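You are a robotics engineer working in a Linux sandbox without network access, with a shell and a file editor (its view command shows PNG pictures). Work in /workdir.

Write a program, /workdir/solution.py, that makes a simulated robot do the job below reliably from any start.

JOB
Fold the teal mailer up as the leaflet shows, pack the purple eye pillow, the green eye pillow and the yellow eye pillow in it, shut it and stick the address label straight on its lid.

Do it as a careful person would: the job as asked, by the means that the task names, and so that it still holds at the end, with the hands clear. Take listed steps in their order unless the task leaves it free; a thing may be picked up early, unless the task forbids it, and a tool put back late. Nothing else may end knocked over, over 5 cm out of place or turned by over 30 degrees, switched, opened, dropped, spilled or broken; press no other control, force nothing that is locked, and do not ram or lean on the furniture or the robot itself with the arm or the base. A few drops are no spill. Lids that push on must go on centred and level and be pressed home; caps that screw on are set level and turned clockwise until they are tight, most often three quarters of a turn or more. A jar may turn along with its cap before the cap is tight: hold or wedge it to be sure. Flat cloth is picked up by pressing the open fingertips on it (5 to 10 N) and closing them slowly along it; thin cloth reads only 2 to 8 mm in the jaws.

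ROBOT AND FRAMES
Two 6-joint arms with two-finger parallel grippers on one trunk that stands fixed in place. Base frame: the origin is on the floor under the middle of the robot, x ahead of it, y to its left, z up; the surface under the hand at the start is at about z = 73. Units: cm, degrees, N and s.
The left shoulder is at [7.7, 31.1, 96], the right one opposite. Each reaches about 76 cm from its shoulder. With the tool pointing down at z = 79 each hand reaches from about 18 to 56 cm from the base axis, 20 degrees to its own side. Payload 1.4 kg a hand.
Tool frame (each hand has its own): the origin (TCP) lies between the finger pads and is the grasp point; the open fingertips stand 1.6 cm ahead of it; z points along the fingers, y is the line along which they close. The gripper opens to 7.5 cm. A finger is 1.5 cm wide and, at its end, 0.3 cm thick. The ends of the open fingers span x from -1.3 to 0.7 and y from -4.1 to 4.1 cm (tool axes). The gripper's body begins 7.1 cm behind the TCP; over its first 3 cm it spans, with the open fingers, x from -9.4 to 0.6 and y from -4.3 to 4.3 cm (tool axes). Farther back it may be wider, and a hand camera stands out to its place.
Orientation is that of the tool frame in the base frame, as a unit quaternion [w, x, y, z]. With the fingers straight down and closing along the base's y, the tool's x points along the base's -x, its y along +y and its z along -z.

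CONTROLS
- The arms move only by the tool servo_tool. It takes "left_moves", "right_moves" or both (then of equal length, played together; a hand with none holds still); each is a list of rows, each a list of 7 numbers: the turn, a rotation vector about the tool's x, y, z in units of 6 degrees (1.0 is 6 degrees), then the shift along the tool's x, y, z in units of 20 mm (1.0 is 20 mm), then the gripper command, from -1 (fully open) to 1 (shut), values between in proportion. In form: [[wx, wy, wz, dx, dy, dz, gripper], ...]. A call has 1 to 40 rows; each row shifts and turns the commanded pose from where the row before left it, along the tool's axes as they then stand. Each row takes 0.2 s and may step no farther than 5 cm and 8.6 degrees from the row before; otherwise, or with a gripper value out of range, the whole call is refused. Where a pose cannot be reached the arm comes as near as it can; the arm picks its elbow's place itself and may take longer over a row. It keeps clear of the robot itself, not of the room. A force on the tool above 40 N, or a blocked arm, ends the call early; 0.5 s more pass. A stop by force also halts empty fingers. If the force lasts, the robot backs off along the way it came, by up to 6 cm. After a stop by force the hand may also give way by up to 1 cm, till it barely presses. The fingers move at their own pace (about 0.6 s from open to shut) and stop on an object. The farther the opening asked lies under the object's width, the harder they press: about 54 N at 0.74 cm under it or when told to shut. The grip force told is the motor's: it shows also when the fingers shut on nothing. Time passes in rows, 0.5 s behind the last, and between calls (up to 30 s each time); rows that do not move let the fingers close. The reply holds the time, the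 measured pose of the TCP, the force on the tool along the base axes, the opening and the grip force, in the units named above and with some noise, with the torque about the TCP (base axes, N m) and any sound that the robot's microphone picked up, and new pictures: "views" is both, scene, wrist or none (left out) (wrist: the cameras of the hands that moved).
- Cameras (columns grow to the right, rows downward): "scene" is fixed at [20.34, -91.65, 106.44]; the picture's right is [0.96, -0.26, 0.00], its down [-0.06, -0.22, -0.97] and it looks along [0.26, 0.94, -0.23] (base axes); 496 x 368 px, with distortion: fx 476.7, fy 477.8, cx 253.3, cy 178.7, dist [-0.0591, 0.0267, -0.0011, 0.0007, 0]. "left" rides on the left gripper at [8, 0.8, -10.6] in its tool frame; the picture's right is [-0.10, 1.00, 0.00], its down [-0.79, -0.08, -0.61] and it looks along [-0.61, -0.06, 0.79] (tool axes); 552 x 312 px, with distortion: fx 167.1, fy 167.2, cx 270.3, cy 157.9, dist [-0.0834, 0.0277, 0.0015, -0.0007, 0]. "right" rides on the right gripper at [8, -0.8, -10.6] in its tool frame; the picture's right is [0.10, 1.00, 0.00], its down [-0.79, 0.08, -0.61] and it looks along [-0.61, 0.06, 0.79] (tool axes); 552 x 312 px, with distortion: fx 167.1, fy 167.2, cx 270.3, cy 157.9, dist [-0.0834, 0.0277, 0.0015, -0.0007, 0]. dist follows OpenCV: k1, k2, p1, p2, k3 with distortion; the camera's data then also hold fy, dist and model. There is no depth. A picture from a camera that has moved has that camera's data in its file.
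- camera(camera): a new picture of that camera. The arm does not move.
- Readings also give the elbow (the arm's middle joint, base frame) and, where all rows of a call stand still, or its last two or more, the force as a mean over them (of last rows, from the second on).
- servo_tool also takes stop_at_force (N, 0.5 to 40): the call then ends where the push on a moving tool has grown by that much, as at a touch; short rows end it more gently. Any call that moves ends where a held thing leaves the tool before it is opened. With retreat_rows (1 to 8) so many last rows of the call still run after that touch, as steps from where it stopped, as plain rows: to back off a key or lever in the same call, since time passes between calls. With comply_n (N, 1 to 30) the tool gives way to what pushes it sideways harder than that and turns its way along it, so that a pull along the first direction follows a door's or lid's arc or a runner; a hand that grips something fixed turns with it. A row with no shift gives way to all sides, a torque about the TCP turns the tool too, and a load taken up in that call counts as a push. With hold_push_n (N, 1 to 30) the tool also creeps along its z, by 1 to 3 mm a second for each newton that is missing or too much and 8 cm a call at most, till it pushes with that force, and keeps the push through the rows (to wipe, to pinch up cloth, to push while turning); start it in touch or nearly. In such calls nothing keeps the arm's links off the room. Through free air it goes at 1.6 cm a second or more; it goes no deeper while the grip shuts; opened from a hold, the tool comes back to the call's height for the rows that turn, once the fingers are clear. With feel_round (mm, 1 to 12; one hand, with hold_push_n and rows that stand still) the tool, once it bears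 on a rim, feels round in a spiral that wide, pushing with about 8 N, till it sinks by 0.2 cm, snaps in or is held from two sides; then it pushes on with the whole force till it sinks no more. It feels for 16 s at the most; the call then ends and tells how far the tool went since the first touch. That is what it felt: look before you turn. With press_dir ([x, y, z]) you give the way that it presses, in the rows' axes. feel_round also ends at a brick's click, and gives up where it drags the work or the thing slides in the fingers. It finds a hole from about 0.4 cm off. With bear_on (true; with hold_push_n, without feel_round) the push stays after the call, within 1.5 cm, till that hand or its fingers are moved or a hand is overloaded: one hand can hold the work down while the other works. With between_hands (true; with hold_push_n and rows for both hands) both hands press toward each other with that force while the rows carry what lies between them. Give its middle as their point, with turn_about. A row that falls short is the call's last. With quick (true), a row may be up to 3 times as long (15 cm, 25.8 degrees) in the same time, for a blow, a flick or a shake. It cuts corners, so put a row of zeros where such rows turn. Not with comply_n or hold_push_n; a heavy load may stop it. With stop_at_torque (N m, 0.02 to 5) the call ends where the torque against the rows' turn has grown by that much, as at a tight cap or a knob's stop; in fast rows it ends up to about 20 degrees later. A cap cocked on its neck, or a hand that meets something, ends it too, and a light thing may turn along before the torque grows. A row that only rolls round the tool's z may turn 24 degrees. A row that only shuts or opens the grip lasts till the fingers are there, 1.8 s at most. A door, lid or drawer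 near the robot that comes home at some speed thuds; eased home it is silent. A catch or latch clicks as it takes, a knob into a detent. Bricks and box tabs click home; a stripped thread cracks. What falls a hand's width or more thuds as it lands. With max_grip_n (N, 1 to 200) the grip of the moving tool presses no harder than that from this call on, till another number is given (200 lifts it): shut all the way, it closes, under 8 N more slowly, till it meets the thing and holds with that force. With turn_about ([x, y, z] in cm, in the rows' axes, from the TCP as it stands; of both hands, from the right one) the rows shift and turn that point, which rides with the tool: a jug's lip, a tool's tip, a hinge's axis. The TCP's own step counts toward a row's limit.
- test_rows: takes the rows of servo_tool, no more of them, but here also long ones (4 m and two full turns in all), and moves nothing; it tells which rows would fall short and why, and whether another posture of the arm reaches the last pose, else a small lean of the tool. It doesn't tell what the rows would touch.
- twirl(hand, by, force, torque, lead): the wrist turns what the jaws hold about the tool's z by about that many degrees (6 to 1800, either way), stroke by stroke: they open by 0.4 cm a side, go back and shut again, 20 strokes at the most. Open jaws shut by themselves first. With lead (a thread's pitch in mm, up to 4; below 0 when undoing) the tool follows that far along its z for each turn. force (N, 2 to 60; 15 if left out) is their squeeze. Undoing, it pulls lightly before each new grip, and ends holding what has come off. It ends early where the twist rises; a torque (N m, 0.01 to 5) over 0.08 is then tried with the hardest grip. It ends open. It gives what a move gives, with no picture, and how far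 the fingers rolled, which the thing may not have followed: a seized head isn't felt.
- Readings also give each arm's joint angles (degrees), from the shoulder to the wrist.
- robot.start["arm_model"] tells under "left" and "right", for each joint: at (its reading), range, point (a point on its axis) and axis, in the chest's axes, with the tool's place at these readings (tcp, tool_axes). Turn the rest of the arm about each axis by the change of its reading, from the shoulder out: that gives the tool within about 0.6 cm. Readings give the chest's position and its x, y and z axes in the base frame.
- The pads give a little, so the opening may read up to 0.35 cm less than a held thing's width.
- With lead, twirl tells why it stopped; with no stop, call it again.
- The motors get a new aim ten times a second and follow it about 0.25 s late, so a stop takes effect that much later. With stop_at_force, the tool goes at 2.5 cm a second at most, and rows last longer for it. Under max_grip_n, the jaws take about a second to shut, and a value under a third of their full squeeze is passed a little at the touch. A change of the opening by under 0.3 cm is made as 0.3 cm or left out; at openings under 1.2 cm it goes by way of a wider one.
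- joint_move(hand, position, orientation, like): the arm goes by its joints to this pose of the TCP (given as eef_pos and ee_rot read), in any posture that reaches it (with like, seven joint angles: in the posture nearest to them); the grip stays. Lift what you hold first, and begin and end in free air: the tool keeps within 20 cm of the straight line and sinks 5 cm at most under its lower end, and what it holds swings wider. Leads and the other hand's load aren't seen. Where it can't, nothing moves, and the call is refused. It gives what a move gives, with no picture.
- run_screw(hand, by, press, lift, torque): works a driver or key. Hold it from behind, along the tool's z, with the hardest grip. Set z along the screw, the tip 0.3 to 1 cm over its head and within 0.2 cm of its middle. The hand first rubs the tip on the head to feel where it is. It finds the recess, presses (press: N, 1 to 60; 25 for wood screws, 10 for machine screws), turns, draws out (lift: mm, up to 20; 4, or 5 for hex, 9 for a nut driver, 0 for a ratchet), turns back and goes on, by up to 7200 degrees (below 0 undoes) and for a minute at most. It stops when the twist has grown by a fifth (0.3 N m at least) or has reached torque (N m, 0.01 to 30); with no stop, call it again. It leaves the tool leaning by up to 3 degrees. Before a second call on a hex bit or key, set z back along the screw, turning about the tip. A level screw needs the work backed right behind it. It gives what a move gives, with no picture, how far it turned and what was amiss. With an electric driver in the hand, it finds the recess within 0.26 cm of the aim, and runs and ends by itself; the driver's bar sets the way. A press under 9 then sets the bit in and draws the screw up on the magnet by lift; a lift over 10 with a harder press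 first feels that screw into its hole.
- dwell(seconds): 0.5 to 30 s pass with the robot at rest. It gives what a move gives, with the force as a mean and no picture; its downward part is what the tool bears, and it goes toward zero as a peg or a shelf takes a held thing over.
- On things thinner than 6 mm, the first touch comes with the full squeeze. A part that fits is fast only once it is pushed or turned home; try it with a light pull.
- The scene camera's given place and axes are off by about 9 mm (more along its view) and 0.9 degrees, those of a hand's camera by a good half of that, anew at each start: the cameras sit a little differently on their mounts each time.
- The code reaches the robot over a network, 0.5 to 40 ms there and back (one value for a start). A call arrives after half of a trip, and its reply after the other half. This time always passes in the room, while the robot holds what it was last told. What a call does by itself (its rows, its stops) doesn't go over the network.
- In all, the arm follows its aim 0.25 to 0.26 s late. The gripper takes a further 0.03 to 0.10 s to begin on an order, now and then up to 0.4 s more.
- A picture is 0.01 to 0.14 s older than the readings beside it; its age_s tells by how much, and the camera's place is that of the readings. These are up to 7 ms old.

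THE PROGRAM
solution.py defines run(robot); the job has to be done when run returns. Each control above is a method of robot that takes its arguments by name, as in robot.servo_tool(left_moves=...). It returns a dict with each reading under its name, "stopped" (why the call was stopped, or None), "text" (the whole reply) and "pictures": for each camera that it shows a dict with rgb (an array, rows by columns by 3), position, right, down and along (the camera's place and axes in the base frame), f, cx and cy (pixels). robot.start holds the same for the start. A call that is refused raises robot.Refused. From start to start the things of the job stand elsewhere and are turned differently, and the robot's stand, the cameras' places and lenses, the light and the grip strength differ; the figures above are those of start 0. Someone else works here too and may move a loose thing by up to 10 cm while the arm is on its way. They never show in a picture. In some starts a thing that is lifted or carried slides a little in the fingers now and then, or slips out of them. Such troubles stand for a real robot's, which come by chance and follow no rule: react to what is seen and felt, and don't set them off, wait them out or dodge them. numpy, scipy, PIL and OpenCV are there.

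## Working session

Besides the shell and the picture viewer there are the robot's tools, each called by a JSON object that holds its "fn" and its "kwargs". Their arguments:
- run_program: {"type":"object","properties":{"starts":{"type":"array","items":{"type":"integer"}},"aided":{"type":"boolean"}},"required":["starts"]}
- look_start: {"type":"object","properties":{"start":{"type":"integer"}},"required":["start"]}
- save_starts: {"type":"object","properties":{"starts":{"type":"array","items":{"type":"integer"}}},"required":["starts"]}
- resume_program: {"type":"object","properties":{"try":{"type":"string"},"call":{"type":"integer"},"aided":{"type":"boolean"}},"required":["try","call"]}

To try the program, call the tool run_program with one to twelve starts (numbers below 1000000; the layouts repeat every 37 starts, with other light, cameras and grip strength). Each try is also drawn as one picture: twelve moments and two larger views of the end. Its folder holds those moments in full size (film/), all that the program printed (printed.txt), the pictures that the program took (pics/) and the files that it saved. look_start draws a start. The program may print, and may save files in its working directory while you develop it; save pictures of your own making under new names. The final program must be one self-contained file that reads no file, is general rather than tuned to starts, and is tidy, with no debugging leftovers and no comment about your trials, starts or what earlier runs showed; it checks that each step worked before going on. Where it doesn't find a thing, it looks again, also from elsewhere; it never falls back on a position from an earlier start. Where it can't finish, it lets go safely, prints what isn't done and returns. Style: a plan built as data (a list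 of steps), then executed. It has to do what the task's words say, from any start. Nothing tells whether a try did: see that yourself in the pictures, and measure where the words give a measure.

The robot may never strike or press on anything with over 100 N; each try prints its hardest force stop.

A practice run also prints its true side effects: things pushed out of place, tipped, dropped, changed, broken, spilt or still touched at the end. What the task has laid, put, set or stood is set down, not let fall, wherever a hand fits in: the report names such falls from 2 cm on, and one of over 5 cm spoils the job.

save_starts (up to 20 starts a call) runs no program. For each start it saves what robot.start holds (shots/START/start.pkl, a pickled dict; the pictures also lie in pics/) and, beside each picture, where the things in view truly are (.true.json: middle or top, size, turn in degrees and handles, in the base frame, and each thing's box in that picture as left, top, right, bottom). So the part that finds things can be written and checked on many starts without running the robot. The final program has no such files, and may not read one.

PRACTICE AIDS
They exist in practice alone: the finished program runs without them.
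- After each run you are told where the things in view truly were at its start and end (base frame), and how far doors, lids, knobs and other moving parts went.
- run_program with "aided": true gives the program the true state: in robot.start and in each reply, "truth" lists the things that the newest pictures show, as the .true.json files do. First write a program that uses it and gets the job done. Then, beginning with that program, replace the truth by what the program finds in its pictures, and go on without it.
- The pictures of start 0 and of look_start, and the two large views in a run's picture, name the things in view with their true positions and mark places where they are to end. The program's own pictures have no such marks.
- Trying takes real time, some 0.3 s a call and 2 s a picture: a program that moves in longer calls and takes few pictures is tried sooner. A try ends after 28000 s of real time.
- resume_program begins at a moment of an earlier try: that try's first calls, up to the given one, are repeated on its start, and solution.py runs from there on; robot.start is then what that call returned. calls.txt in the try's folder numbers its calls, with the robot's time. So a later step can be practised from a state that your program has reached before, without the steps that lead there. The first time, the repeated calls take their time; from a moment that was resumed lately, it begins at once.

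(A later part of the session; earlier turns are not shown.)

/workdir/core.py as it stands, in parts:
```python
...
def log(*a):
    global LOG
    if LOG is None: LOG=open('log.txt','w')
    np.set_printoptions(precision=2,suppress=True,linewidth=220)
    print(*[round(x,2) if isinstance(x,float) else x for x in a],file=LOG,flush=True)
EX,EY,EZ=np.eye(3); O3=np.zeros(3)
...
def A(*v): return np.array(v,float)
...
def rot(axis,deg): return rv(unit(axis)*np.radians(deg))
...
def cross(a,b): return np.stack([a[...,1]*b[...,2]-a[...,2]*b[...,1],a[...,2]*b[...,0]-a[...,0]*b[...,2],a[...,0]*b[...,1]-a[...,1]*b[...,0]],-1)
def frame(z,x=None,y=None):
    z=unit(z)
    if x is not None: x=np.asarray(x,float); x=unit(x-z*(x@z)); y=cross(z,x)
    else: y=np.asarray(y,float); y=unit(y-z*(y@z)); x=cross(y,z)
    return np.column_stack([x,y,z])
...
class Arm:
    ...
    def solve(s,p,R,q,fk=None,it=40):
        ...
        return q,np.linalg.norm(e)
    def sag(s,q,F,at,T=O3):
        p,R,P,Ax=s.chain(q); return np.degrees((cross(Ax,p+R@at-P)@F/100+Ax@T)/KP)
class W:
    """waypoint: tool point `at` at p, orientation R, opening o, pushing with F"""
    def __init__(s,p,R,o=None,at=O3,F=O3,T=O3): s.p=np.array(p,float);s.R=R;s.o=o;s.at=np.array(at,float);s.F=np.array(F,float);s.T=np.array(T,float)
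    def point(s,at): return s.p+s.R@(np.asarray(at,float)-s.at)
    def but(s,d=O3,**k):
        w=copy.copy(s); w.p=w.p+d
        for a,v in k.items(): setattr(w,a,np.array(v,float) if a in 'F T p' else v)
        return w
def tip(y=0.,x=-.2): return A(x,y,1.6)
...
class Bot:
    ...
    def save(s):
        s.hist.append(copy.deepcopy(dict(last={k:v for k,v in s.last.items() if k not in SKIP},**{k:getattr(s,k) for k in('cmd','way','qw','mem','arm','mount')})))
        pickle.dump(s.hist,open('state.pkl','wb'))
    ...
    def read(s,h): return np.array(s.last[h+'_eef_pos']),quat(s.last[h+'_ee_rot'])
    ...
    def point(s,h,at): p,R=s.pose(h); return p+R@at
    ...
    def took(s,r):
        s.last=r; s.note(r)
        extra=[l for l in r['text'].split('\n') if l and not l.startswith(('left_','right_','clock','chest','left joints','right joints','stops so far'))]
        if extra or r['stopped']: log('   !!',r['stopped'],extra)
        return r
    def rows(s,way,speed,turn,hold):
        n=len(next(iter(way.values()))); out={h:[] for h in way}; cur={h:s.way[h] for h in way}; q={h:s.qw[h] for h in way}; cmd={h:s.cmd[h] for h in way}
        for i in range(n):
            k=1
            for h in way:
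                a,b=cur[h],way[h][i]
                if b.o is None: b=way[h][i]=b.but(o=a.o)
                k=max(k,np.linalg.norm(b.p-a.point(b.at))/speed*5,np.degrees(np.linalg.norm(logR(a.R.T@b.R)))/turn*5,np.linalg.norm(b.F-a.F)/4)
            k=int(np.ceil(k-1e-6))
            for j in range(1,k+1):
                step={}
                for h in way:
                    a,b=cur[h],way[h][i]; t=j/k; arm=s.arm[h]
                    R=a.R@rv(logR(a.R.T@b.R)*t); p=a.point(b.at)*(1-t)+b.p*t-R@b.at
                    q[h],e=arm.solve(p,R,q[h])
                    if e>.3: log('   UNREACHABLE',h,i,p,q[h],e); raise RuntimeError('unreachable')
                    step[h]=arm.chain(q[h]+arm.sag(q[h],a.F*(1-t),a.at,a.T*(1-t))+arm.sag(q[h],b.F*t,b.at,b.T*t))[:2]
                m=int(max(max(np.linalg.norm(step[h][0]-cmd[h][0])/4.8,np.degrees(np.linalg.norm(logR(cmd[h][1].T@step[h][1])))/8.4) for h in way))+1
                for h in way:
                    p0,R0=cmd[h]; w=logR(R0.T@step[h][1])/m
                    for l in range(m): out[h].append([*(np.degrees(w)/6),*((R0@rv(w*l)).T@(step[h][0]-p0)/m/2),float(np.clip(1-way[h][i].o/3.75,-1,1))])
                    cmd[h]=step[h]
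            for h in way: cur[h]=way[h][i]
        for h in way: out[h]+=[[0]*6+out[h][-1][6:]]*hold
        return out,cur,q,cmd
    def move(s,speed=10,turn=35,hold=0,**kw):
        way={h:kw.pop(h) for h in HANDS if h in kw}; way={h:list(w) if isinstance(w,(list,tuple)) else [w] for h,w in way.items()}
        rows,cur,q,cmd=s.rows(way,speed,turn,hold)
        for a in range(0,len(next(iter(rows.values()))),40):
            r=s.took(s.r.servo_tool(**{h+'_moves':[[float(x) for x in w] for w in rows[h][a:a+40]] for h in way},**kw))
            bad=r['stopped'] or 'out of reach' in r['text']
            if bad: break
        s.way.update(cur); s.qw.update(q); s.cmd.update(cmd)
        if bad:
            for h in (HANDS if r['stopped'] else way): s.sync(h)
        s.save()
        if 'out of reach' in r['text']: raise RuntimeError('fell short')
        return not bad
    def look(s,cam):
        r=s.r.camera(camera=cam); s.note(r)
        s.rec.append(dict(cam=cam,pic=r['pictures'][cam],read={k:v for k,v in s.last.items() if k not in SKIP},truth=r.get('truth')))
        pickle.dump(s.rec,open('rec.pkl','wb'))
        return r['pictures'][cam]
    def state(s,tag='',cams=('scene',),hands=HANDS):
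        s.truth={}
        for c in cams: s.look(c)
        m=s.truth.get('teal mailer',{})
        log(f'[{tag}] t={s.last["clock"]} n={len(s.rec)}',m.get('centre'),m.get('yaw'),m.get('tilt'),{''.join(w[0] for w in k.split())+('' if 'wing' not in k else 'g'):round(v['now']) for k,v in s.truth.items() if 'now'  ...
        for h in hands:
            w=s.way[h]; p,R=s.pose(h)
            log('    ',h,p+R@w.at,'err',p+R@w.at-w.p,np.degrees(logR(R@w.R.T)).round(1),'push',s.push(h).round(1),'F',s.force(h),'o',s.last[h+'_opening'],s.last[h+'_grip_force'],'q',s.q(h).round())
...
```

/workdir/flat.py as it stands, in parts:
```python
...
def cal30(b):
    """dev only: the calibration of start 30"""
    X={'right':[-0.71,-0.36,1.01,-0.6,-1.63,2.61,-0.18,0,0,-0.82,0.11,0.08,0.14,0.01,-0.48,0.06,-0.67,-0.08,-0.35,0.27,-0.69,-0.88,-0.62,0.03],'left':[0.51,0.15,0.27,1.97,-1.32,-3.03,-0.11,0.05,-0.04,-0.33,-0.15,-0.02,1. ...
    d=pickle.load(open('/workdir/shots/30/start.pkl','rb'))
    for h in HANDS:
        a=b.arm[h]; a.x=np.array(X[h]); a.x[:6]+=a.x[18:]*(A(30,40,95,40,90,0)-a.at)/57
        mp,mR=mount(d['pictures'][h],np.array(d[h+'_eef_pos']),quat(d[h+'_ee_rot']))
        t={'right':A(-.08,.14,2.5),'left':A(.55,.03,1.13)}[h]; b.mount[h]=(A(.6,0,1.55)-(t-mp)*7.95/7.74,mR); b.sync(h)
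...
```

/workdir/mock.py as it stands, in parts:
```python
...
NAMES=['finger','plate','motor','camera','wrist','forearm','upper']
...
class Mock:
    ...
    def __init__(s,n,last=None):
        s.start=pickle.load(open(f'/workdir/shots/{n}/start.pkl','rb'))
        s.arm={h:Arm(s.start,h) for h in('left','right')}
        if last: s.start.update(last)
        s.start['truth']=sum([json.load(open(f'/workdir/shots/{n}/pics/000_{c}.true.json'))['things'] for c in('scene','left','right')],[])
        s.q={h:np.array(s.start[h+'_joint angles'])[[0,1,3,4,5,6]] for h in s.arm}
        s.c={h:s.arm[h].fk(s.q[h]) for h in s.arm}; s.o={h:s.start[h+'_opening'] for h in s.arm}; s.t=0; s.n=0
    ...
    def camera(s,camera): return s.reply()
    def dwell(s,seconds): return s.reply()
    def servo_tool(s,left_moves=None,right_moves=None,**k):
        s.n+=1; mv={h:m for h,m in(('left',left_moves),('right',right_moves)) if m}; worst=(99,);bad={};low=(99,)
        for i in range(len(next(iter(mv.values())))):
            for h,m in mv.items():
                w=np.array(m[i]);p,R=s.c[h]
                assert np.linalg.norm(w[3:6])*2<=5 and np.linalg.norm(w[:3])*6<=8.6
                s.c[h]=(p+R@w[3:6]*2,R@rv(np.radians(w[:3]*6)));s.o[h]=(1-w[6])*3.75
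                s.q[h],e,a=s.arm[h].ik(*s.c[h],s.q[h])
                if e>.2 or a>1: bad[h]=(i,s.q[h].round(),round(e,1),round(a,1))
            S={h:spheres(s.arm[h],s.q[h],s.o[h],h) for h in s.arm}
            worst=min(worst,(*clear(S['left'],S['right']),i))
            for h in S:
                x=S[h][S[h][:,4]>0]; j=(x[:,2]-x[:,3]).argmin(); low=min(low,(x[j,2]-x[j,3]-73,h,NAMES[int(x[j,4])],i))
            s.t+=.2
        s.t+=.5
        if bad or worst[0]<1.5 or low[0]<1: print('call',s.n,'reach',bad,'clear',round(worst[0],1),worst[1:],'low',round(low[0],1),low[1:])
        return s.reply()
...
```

View /workdir/v/a.png

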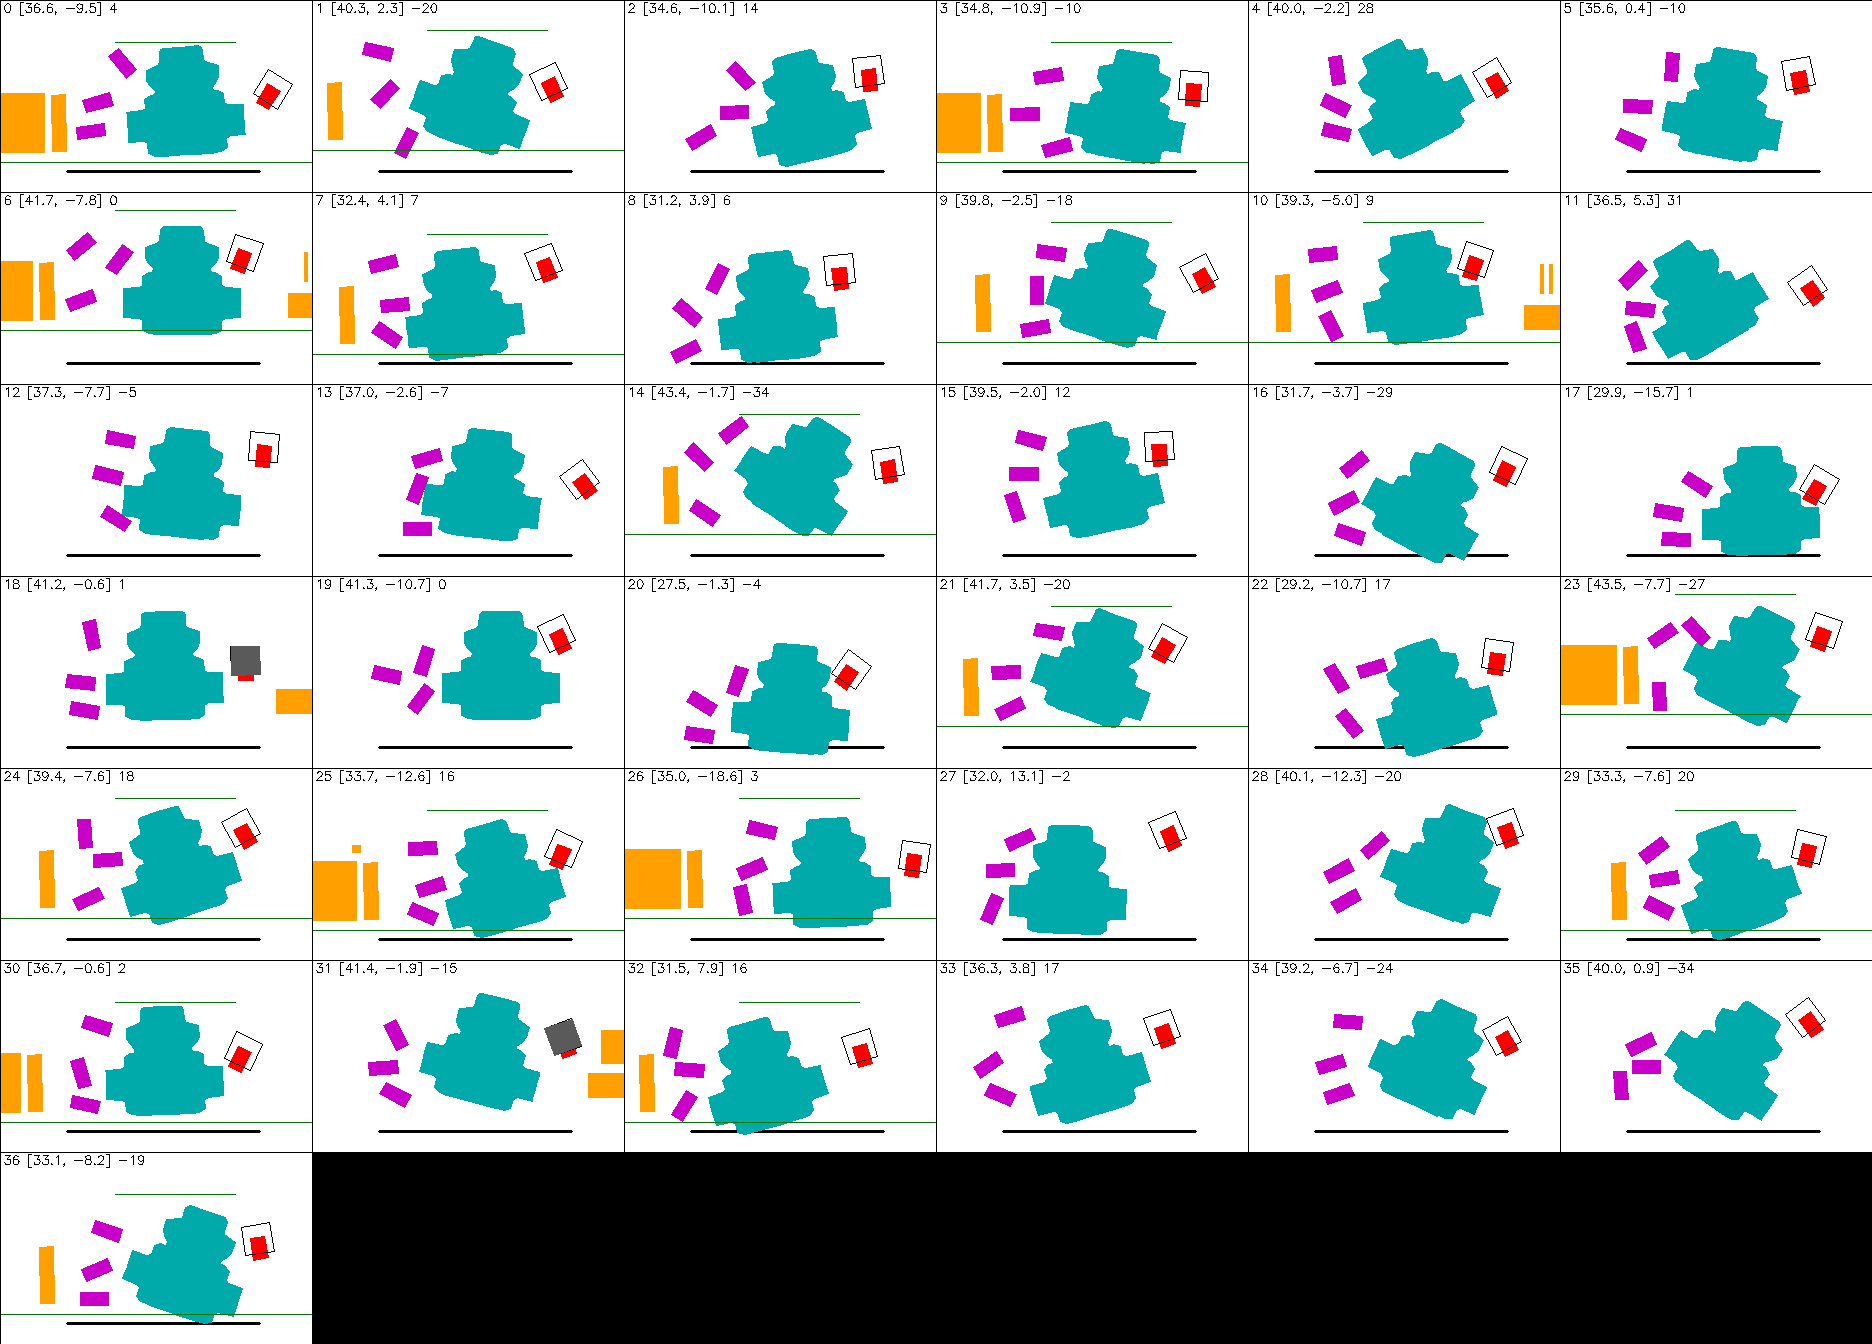

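```bash
cd /workdir; cat > box.py <<'E'
from core import *
T=.15
def mirror(half): return half+[(u,-v) for u,v in half[::-1]]
def make():
    P={'base':(None,None,None,mirror([(-6.65,10.8),(6.65,10.8)])),
       'front':('base',(-6.65,0),(-1,0),mirror([(-6.65,10.5),(-13.12,10.5)])),
       'back':('base',(6.65,0),(1,0),mirror([(6.65,10.5),(13.16,10.5)])),
       'lid':('back',(13.16,0),(1,0),mirror([(13.16,9.7),(26.1,9.7)])),
       'tuck':('lid',(26.1,0),(1,0),mirror([(26.1,9.3),(30.3,9.1),(31.28,8.67),(31.88,7.6)]))}
    for s,n in((1,'L'),(-1,'R')):
        m=lambda pts,k=1:[(k*u,s*v) for u,v in pts]
        ear=[(6.9,10.5),(6.9,16.1),(7.3,16.52),(11.3,16.52),(12.78,14.1),(12.92,10.5)]
        P['fear'+n]=('front',(0,s*10.5),(0,s),m(ear,-1)); P['bear'+n]=('back',(0,s*10.5),(0,s),m(ear))
        P['outer'+n]=('base',(0,s*10.8),(0,s),m([(-6.8,10.8),(-6.8,17.33),(6.8,17.33),(6.8,10.8)]))
        P['top'+n]=('outer'+n,(0,s*17.33),(0,s),m([(-6.8,17.33),(-6.8,18.01),(6.8,18.01),(6.8,17.33)]))
        P['inner'+n]=('top'+n,(0,s*18.01),(0,s),m([(-6.43,18.01),(-6.18,24.27),(6.18,24.27),(6.43,18.01)]))
        P['wing'+n]=('lid',(0,s*9.7),(0,s),m([(13.3,9.7),(14.3,11.88),(16.5,13.82),(18.7,15.04),(23.3,15.04),(25.2,9.7)]))
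    return P
PANELS=make()
TRUE={'front':'front wall','back':'back wall','lid':'lid','tuck':'tuck flap'}
for n,w in(('L','left'),('R','right')): TRUE.update({'fear'+n:w+' front ear','bear'+n:w+' back ear','outer'+n:w+' outer wall','top'+n:w+' wall top','inner'+n:w+' inner wall','wing'+n:w+' lid wing'})
class Box:
    def __init__(s,c,yaw): s.c=np.array([c[0],c[1],73.]); s.yaw=yaw; s.a={n:0. for n in PANELS}
    @property
    def M(s): return rot(EZ,s.yaw)
    def P(s,u,v,z=0): return s.c+s.M@A(u,v,z)
    def D(s,u,v,z=0): return s.M@A(u,v,z)
    def frames(s,**over):
        """for each panel (R,t): flat (u,v,height over the card's middle) to the base frame"""
        a={**s.a,**over}; F={}
        for n,(par,H,out,poly) in PANELS.items():
            if par is None: F[n]=(s.M,s.c+T*EZ); continue
            R,t=F[par]; r=rot(A(out[1],-out[0],0),a[n]); H=A(*H,0); F[n]=(R@r,t+R@(H-r@H))
        return F
    def on(s,n,u,v,w=0,**over): R,t=s.frames(**over)[n]; return t+R@A(u,v,w)
    def cloud(s,step=.7):
        out={}
        for n,(R,t) in s.frames().items():
            if n not in GRID:
                p=np.array(PANELS[n][3],np.float32); lo,hi=p.min(0),p.max(0)
                g=[(u,v) for u in np.linspace(lo[0],hi[0],int((hi[0]-lo[0])/step)+2) for v in np.linspace(lo[1],hi[1],int((hi[1]-lo[1])/step)+2) if cv2.pointPolygonTest(p,(float(u),float(v)),True)>-.1]
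                GRID[n]=np.c_[np.array(g),np.zeros(len(g))]
            out[n]=t+GRID[n]@R.T
        return out
GRID={}
E
python3 - <<'E'
s=open('/workdir/core.py').read()
s=s.replace("def __init__(s,p,R,o=None,at=O3,F=O3,T=O3): s.p","def __init__(s,p,R,o=None,at=O3,F=O3,T=O3,joint=False): s.joint=joint;s.p")
s=s.replace("w=copy.copy(s); w.p=w.p+d","w=copy.copy(s); w.p=w.p+d; w.joint=False")
s=s.replace("            k=1\n            for h in way:\n                a,b=cur[h],way[h][i]\n","            k=1; q0=dict(q); q1={}\n            for h in way:\n                a,b=cur[h],way[h][i]\n                if getattr(b,'joint',0):\n                    q1[h],e=s.arm[h].solve(b.point(O3),b.R,s.arm[h].guess(b))\n                    if e>.3: log('   UNREACHABLE',h,i,b.p,q1[h],e); raise RuntimeError('unreachable')\n                    k=max(k,np.abs(q1[h]-q[h]).max()/turn*5)\n")
s=s.replace("                    q[h],e=arm.solve(p,R,q[h])\n","                    q[h],e=(q0[h]+(q1[h]-q0[h])*t,0) if h in q1 else arm.solve(p,R,q[h])\n")
s=s.replace("    def sag(s","""    def guess(s,w):
        best=None
        for roll in(0,-80,80):
            q,e=s.solve(w.point(O3),w.R,np.r_[s.yawto(w.p),40,95,40,90,roll])
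            if e<.05: return q
            if best is None or e<best[1]: best=q,e
        return best[0]
    def yawto(s,p): return np.degrees(np.arctan2(p[1]-s.pt[0][1],p[0]-s.pt[0][0]))*s.ax[0][2]
    def sag(s""")
s=s.replace("        s.save()\n        if 'out","        s.save()\n        if 'out")
s=s.replace("    def look(s,cam):","    def wait(s,t): s.took(s.r.dwell(seconds=t)); s.save()\n    def look(s,cam):")
open('/workdir/core.py','w').write(s)
s=open('/workdir/mock.py').read()
s=s.replace("worst=(99,);bad={};low=(99,)","worst=(99,);bad={};low=(99,);shelf=(99,);card={};lim=(99,)\n        import builtins; job=getattr(builtins,'JOB',None)\n        C={n:c for n,c in job.box.cloud().items() if c[:,2].max()>74} if job and hasattr(job,'box') else {}")
s=s.replace("            s.t+=.2\n","""                x=S[h]; d=np.hypot(np.maximum(x[:,0]-16.5,0),np.maximum(x[:,2]-83.4,0))-x[:,3]; d[x[:,4]>4]=9; shelf=min(shelf,(round(d.min(),1),h,NAMES[int(x[d.argmin(),4])],i))
                if h in mv:
                    m=np.minimum(s.q[h]-s.arm[h].rng[:,0],s.arm[h].rng[:,1]-s.q[h]); lim=min(lim,(round(m.min()),h,int(m.argmin()),i))
                    x=x[x[:,4]>=(0 if len(mv[h])>0 and job and job.transit else 1)]
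                    for n,c in C.items():
                        D=np.linalg.norm(x[:,None,:3]-c[None],axis=2).min(1)-x[:,3]; card[n]=min(card.get(n,(99,)),(round(float(D.min()),1),h[0],NAMES[int(x[D.argmin(),4])],i))
            s.t+=.2
""")
s=s.replace("if bad or worst[0]<1.5 or low[0]<1: print('call',s.n,'reach',bad,'clear',round(worst[0],1),worst[1:],'low',round(low[0],1),low[1:])","""msg=[f'{k} {v}'.replace('np.float64','') for k,v,t in(('arms',(round(worst[0],1),*worst[1:]),2.2),('low',(round(low[0],1),*low[1:]),2),('shelf',shelf,2),('limit',lim,4),*((n,v,.6) for n,v in card.items())) if v[0]<t]
        if bad or msg: print('call',s.n,job and job.tag,bad or '',*msg)""")
s=s.replace("s.start['truth']=sum","s.start['truth']=sum").replace("def dwell(s,seconds): return","def dwell(s,seconds): s.t+=seconds; return")
open('/workdir/mock.py','w').write(s)
E
cat > ops.py <<'E'
import builtins
from flat import *
from box import *
SIDE={'left':1,'right':-1}; N={'left':'L','right':'R'}; OTHER={'left':'right','right':'left'}
def sind(a): return np.sin(np.radians(a))
def cosd(a): return np.cos(np.radians(a))
DOWN=np.diag([-1.,1,-1])
class Job:
    def __init__(s,robot):
        s.b=b=Bot(robot); s.mock=type(robot).__name__=='Mock'; builtins.JOB=s; s.tag=''; s.transit=False
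        if 'box' not in b.mem:
            cal30(b); m=b.truth['teal mailer']; b.mem['box']=Box(m['centre'],m['yaw']+90)
        s.box=b.mem['box']
    def see(s,tag,cams=('scene',),hands=(),**expect):
        s.box.a.update(expect); s.tag=tag
        if s.mock: return
        s.b.state(tag,cams,hands); t=s.b.truth
        if 'teal mailer' in t:
            m=t['teal mailer']; s.box.c[:2]=m['centre'][:2]; s.box.yaw=m['yaw']+90
        for n,k in TRUE.items():
            if k in t: s.box.a[n]=t[k]['now']
        s.b.save()
    def ori(s,fwd=0,left=0,cam=(-1,0)):
        """fingers down, the wrist leaning by fwd along u and by left along v, the camera toward cam"""
        D=s.box.D; return frame(-D(np.tan(np.radians(fwd)),np.tan(np.radians(left)),1),x=D(*cam))
    def go(s,**k):
        s.transit=True; s.b.move(**{h:[w.but(joint=True) for w in (v if isinstance(v,list) else [v])] for h,v in k.items()},speed=22,turn=42); s.transit=False
    def home(s,*hands):
        s.go(**{h:W(A(30,SIDE[h]*32,92),DOWN) for h in hands})
    def lift(s,h,d):
        s.b.move(**{h:s.b.way[h].but(F=O3,T=O3)},speed=5); s.b.move(**{h:s.b.way[h].but(d=d)},speed=15)
    def pin(s,h,u,v,R,o=0,F=20):
        w=W(s.box.P(u,v,.05),R,o,tip()); s.go(**{h:w.but(d=12*EZ)})
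        s.b.move(**{h:w.but(d=1.2*EZ)},speed=15); s.b.move(**{h:[w,w.but(F=-F*EZ)]},speed=4)
    def prise(s,h,H,out,length,R,turn,hold=3):
        """raise a flat panel: one finger on the crease, the other on the edge"""
        b=s.b; axis=cross(out,EZ); k=np.sign(R[:,1]@out); o=min(7.5,length+1.2); R=rot(axis,-np.degrees(.3/o))@R
        x=-.2+.7*np.clip(-R[2,0]*8,-1,1); B=lambda o:tip(-k*(o/2+.15),x)
        w=W(H-out*(o-length-.55+.15)+.05*EZ,R,o,B(o)); s.go(**{h:w.but(d=9*EZ)})
        b.move(**{h:w.but(d=1.2*EZ)},speed=15); b.move(**{h:[w,w.but(F=-16*EZ)]},speed=4,hold=1)
        w=W(H-out*.15,R,0,B(length-.1),-16*EZ); b.move(**{h:w},hold=7,max_grip_n=8)
        got=length-.2 if s.mock else b.last[h+'_opening']; p=b.point(h,B(got)); log('  pinch',got,length,p-H)
        if s.mock: b.r.o[h]=got
        ok=b.move(**{h:W(p,rot(axis,turn)@R,0,B(got),-16*EZ)},turn=20); b.wait(hold); s.see('prised',hands=[h])
        w=W(p,b.way[h].R,7.5,B(7.5),-6*EZ); b.move(**{h:w},hold=2,max_grip_n=200)
        return W(p,R,7.5,B(7.5),-10*EZ),B,axis
    def handle(s,h,tilt=0):
        b=s.b; k=SIDE[h]; n=N[h]; D=s.box.D; s.tag='handle'
        w,B,axis=s.prise(h,s.box.P(0,k*17.9),D(0,k),6.37,s.ori(-tilt),55)
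        b.move(**{h:w},turn=30); s.see('back',hands=[h]); R=s.ori(-tilt)
        b.move(**{h:[w.but(o=o,at=B(o),R=R) for o in np.arange(7,1.4,-.5)]},hold=2,max_grip_n=12); s.see('closed',hands=[h])
        H=s.box.P(0,k*17.75,.3); w=W(H+3.2*EZ,R,1.5,tip()); b.move(**{h:[b.way[h].but(F=O3),w]},speed=6); b.move(**{h:w.but(o=0)},hold=3,max_grip_n=30); s.see('grasped',hands=[h])
        r=rot(axis,58); b.move(**{h:[W(H+rot(axis,a)@EZ*3.2,rot(axis,a)@R,0,tip(),-2*EZ,axis*.15*a/58) for a in(20,40,58)]},turn=25); b.wait(5); s.see('over',hands=[h])
        b.move(**{h:[W(H+rot(axis,a)@EZ*3.2,rot(axis,a)@R,0,tip()) for a in(40,20,0)]},turn=30); b.move(**{h:b.way[h].but(o=2.5)},hold=2,max_grip_n=200)
        s.lift(h,9*EZ); s.see('done',**{'top'+n:44,'inner'+n:44})
E
cat > solution.py <<'E'
import sys; sys.path.insert(0,'/workdir')
from ops import *
def run(robot):
    j=Job(robot); j.home('left','right')
    j.handle('right'); j.home('right'); j.handle('left'); j.home('left')
E
python3 mock.py 30
```

```text
  pinch 6.17 6.37 [ 0.    0.07 -0.01]
   UNREACHABLE right 2 [ 36.99 -14.51  76.14] [ 40.98  74.99  54.22  88.   131.54  50.38] 1.63
unreachable
dry run: 11 calls 25 s
```

```bash
cd /workdir; ls; wc -l *.py; cat core.py
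```

```text
__pycache__
ba.py
box.py
cal.py
cal2.py
cam.py
colfit.py
core.py
fit.py
fitk.py
flat.py
kin.py
last.sh
lay.py
lib.py
mock.py
mont.py
ops.py
pics
poses.pkl
runs
shots
solution.py
start0
tab.py
tab2.py
tips.py
v
   24 ba.py
   45 box.py
   43 cal.py
   48 cal2.py
   20 cam.py
   23 colfit.py
  173 core.py
   66 fit.py
   18 fitk.py
   19 flat.py
   41 kin.py
   28 lay.py
  104 lib.py
   80 mock.py
   12 mont.py
   55 ops.py
    5 solution.py
   18 tab.py
   24 tab2.py
   39 tips.py
  885 total
import numpy as np, cv2, pickle, time, glob, copy
from scipy.spatial.transform import Rotation as Rot
LOG=None
def log(*a):
    global LOG
    if LOG is None: LOG=open('log.txt','w')
    np.set_printoptions(precision=2,suppress=True,linewidth=220)
    print(*[round(x,2) if isinstance(x,float) else x for x in a],file=LOG,flush=True)
EX,EY,EZ=np.eye(3); O3=np.zeros(3)
HANDS=('left','right')
def A(*v): return np.array(v,float)
def rv(v): return cv2.Rodrigues(np.asarray(v,float))[0]
def logR(R): return Rot.from_matrix(R).as_rotvec()
def unit(v): v=np.asarray(v,float); return v/np.linalg.norm(v)
def rot(axis,deg): return rv(unit(axis)*np.radians(deg))
def quat(q): return Rot.from_quat([q[1],q[2],q[3],q[0]]).as_matrix()
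def cross(a,b): return np.stack([a[...,1]*b[...,2]-a[...,2]*b[...,1],a[...,2]*b[...,0]-a[...,0]*b[...,2],a[...,0]*b[...,1]-a[...,1]*b[...,0]],-1)
def frame(z,x=None,y=None):
    z=unit(z)
    if x is not None: x=np.asarray(x,float); x=unit(x-z*(x@z)); y=cross(z,x)
    else: y=np.asarray(y,float); y=unit(y-z*(y@z)); x=cross(y,z)
    return np.column_stack([x,y,z])
KP=A(80,80,80,10,10,10)
J6=[0,1,3,4,5,6]
class Arm:
    def __init__(s,start,side):
        m=start['arm_model'][side]
        s.at=np.array(m['at'])[J6]; s.ax=np.array([unit(m['axis'][i]) for i in J6]); s.pt=np.array(m['point'])[J6]+start['chest position']
        s.rng=np.array(m['range'])[J6]; s.tcp=np.array(m['tcp'])+start['chest position']
        s.R0=Rot.from_matrix(np.array(m['tool_axes']).T).as_matrix()
        s.x=np.zeros(24); s.dp=O3; s.dR=np.eye(3)
    def chain(s,q):
        R=np.eye(3);t=O3;P=[];Ax=[]
        for i in range(6):
            P.append(R@s.pt[i]+t);Ax.append(R@s.ax[i])
            r=rv(s.ax[i]*np.radians(q[i]-s.at[i])); t=t+R@(s.pt[i]-r@s.pt[i]); R=R@r
        return R@s.tcp+t,R@s.R0,np.array(P),np.array(Ax)
    def model(s,q,x):
        p,R,P,Ax=s.chain(q+x[:6]+x[18:24]*(q-A(30,40,95,40,90,0))/57); B=rv(np.radians(x[15:18]))
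        R=B@R; return s.pt[0]+x[12:15]+B@(p-s.pt[0])+R@x[6:9],R@rv(np.radians(x[9:12])),P,Ax
    def true(s,q):
        p,R,P,Ax=s.model(q,s.x); return p+s.dp,s.dR@R,P,Ax
    def solve(s,p,R,q,fk=None,it=40):
        W=A(1,1,1,20,20,20)
        for _ in range(it):
            pp,RR,P,Ax=(fk or s.true)(q)
            e=np.r_[p-pp,logR(R@RR.T)]*W
            if np.abs(e).max()<0.004: break
            J=np.vstack([cross(Ax,pp-P).T,Ax.T])*W[:,None]
            d=np.degrees(np.linalg.solve(J.T@J+.5*np.eye(6),J.T@e))
            q=np.clip(q+d*min(1,20/np.abs(d).max()),s.rng[:,0],s.rng[:,1])
        return q,np.linalg.norm(e)
    def guess(s,w):
        best=None
        for roll in(0,-80,80):
            q,e=s.solve(w.point(O3),w.R,np.r_[s.yawto(w.p),40,95,40,90,roll])
            if e<.05: return q
            if best is None or e<best[1]: best=q,e
        return best[0]
    def yawto(s,p): return np.degrees(np.arctan2(p[1]-s.pt[0][1],p[0]-s.pt[0][0]))*s.ax[0][2]
    def sag(s,q,F,at,T=O3):
        p,R,P,Ax=s.chain(q); return np.degrees((cross(Ax,p+R@at-P)@F/100+Ax@T)/KP)
class W:
    """waypoint: tool point `at` at p, orientation R, opening o, pushing with F"""
    def __init__(s,p,R,o=None,at=O3,F=O3,T=O3,joint=False): s.joint=joint;s.p=np.array(p,float);s.R=R;s.o=o;s.at=np.array(at,float);s.F=np.array(F,float);s.T=np.array(T,float)
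    def point(s,at): return s.p+s.R@(np.asarray(at,float)-s.at)
    def but(s,d=O3,**k):
        w=copy.copy(s); w.p=w.p+d; w.joint=False
        for a,v in k.items(): setattr(w,a,np.array(v,float) if a in 'F T p' else v)
        return w
def tip(y=0.,x=-.2): return A(x,y,1.6)
START0=pickle.load(open('/workdir/shots/0/start.pkl','rb'))
SKIP=('pictures','text','truth','arm_model')
class Bot:
    def __init__(s,robot):
        s.r=robot; s.last=robot.start
        if type(robot).__name__=='Mock': KP[:]*=1000
        s.arm={h:Arm(START0,h) for h in HANDS}
        s.cmd={}; s.way={}; s.qw={}; s.truth={}; s.t0=time.time(); s.rec=[]; s.mem={}; s.hist=[]; s.mount={}
        for h in HANDS: s.sync(h); s.way[h].o=7.5
        s.note(robot.start)
        if s.last['clock']>0:
            best=None
            for f in sorted(glob.glob('/workdir/runs/*/state.pkl'))[::-1]:
                for e in pickle.load(open(f,'rb')):
                    if abs(e['last']['clock']-s.last['clock'])<.35 and all(np.abs(np.array(e['last'][h+'_eef_pos'])-s.last[h+'_eef_pos']).max()<.25 for h in HANDS): best=e
                if best: break
            if best: s.__dict__.update({k:v for k,v in best.items() if k!='last'})
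            log('resumed',best is not None)
    def save(s):
        s.hist.append(copy.deepcopy(dict(last={k:v for k,v in s.last.items() if k not in SKIP},**{k:getattr(s,k) for k in('cmd','way','qw','mem','arm','mount')})))
        pickle.dump(s.hist,open('state.pkl','wb'))
    def note(s,r):
        for t in r.get('truth') or []: s.truth[t['name'].replace('teal mailer ','')]=t
    def read(s,h): return np.array(s.last[h+'_eef_pos']),quat(s.last[h+'_ee_rot'])
    def q(s,h): return s.arm[h].solve(*s.read(h),np.array(s.last[h+'_joint angles'])[J6],s.arm[h].chain)[0]
    def pose(s,h): return s.arm[h].true(s.q(h))[:2]
    def point(s,h,at): p,R=s.pose(h); return p+R@at
    def force(s,h): return np.array(s.last[h+'_ft_force'])
    def push(s,h,at=None):
        """force at the tool point from the joints' lag"""
        a=s.arm[h]; q=s.q(h); qc=a.solve(*s.cmd[h],q,a.chain)[0]; p,R,P,Ax=a.chain(q)
        J=cross(Ax,p+R@(s.way[h].at if at is None else at)-P)/100; w=A(1,1,1,3,3,3)
        return np.linalg.lstsq(J*w[:,None],np.radians(qc-q)*KP*w,rcond=None)[0]
    def sync(s,h):
        o=s.way[h].o if h in s.way else None
        s.cmd[h]=s.read(h); s.qw[h]=s.q(h); s.way[h]=W(*s.pose(h),o)
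    def rebase(s,h):
        """after the arm's model changed"""
        w=s.way[h]; p,R=s.arm[h].true(s.qw[h])[:2]; s.way[h]=w.but(p=p+R@w.at,R=R)
    def took(s,r):
        s.last=r; s.note(r)
        extra=[l for l in r['text'].split('\n') if l and not l.startswith(('left_','right_','clock','chest','left joints','right joints','stops so far'))]
        if extra or r['stopped']: log('   !!',r['stopped'],extra)
        return r
    def rows(s,way,speed,turn,hold):
        n=len(next(iter(way.values()))); out={h:[] for h in way}; cur={h:s.way[h] for h in way}; q={h:s.qw[h] for h in way}; cmd={h:s.cmd[h] for h in way}
        for i in range(n):
            k=1; q0=dict(q); q1={}
            for h in way:
                a,b=cur[h],way[h][i]
                if getattr(b,'joint',0):
                    q1[h],e=s.arm[h].solve(b.point(O3),b.R,s.arm[h].guess(b))
                    if e>.3: log('   UNREACHABLE',h,i,b.p,q1[h],e); raise RuntimeError('unreachable')
                    k=max(k,np.abs(q1[h]-q[h]).max()/turn*5)
                if b.o is None: b=way[h][i]=b.but(o=a.o)
                k=max(k,np.linalg.norm(b.p-a.point(b.at))/speed*5,np.degrees(np.linalg.norm(logR(a.R.T@b.R)))/turn*5,np.linalg.norm(b.F-a.F)/4)
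            k=int(np.ceil(k-1e-6))
            for j in range(1,k+1):
                step={}
                for h in way:
                    a,b=cur[h],way[h][i]; t=j/k; arm=s.arm[h]
                    R=a.R@rv(logR(a.R.T@b.R)*t); p=a.point(b.at)*(1-t)+b.p*t-R@b.at
                    q[h],e=(q0[h]+(q1[h]-q0[h])*t,0) if h in q1 else arm.solve(p,R,q[h])
                    if e>.3: log('   UNREACHABLE',h,i,p,q[h],e); raise RuntimeError('unreachable')
                    step[h]=arm.chain(q[h]+arm.sag(q[h],a.F*(1-t),a.at,a.T*(1-t))+arm.sag(q[h],b.F*t,b.at,b.T*t))[:2]
                m=int(max(max(np.linalg.norm(step[h][0]-cmd[h][0])/4.8,np.degrees(np.linalg.norm(logR(cmd[h][1].T@step[h][1])))/8.4) for h in way))+1
                for h in way:
                    p0,R0=cmd[h]; w=logR(R0.T@step[h][1])/m
                    for l in range(m): out[h].append([*(np.degrees(w)/6),*((R0@rv(w*l)).T@(step[h][0]-p0)/m/2),float(np.clip(1-way[h][i].o/3.75,-1,1))])
                    cmd[h]=step[h]
            for h in way: cur[h]=way[h][i]
        for h in way: out[h]+=[[0]*6+out[h][-1][6:]]*hold
        return out,cur,q,cmd
    def move(s,speed=10,turn=35,hold=0,**kw):
        way={h:kw.pop(h) for h in HANDS if h in kw}; way={h:list(w) if isinstance(w,(list,tuple)) else [w] for h,w in way.items()}
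        rows,cur,q,cmd=s.rows(way,speed,turn,hold)
        for a in range(0,len(next(iter(rows.values()))),40):
            r=s.took(s.r.servo_tool(**{h+'_moves':[[float(x) for x in w] for w in rows[h][a:a+40]] for h in way},**kw))
            bad=r['stopped'] or 'out of reach' in r['text']
            if bad: break
        s.way.update(cur); s.qw.update(q); s.cmd.update(cmd)
        if bad:
            for h in (HANDS if r['stopped'] else way): s.sync(h)
        s.save()
        if 'out of reach' in r['text']: raise RuntimeError('fell short')
        return not bad
    def wait(s,t): s.took(s.r.dwell(seconds=t)); s.save()
    def look(s,cam):
        r=s.r.camera(camera=cam); s.note(r)
        s.rec.append(dict(cam=cam,pic=r['pictures'][cam],read={k:v for k,v in s.last.items() if k not in SKIP},truth=r.get('truth')))
        pickle.dump(s.rec,open('rec.pkl','wb'))
        return r['pictures'][cam]
    def state(s,tag='',cams=('scene',),hands=HANDS):
        s.truth={}
        for c in cams: s.look(c)
        m=s.truth.get('teal mailer',{})
        log(f'[{tag}] t={s.last["clock"]} n={len(s.rec)}',m.get('centre'),m.get('yaw'),m.get('tilt'),{''.join(w[0] for w in k.split())+('' if 'wing' not in k else 'g'):round(v['now']) for k,v in s.truth.items() if 'now' in v and abs(v['now'])>1})
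        for h in hands:
            w=s.way[h]; p,R=s.pose(h)
            log('    ',h,p+R@w.at,'err',p+R@w.at-w.p,np.degrees(logR(R@w.R.T)).round(1),'push',s.push(h).round(1),'F',s.force(h),'o',s.last[h+'_opening'],s.last[h+'_grip_force'],'q',s.q(h).round())
def mailer(truth):
    m=truth['teal mailer']; return np.array([*m['centre'][:2],73.0]),rot(EZ,m['yaw']+90)
```

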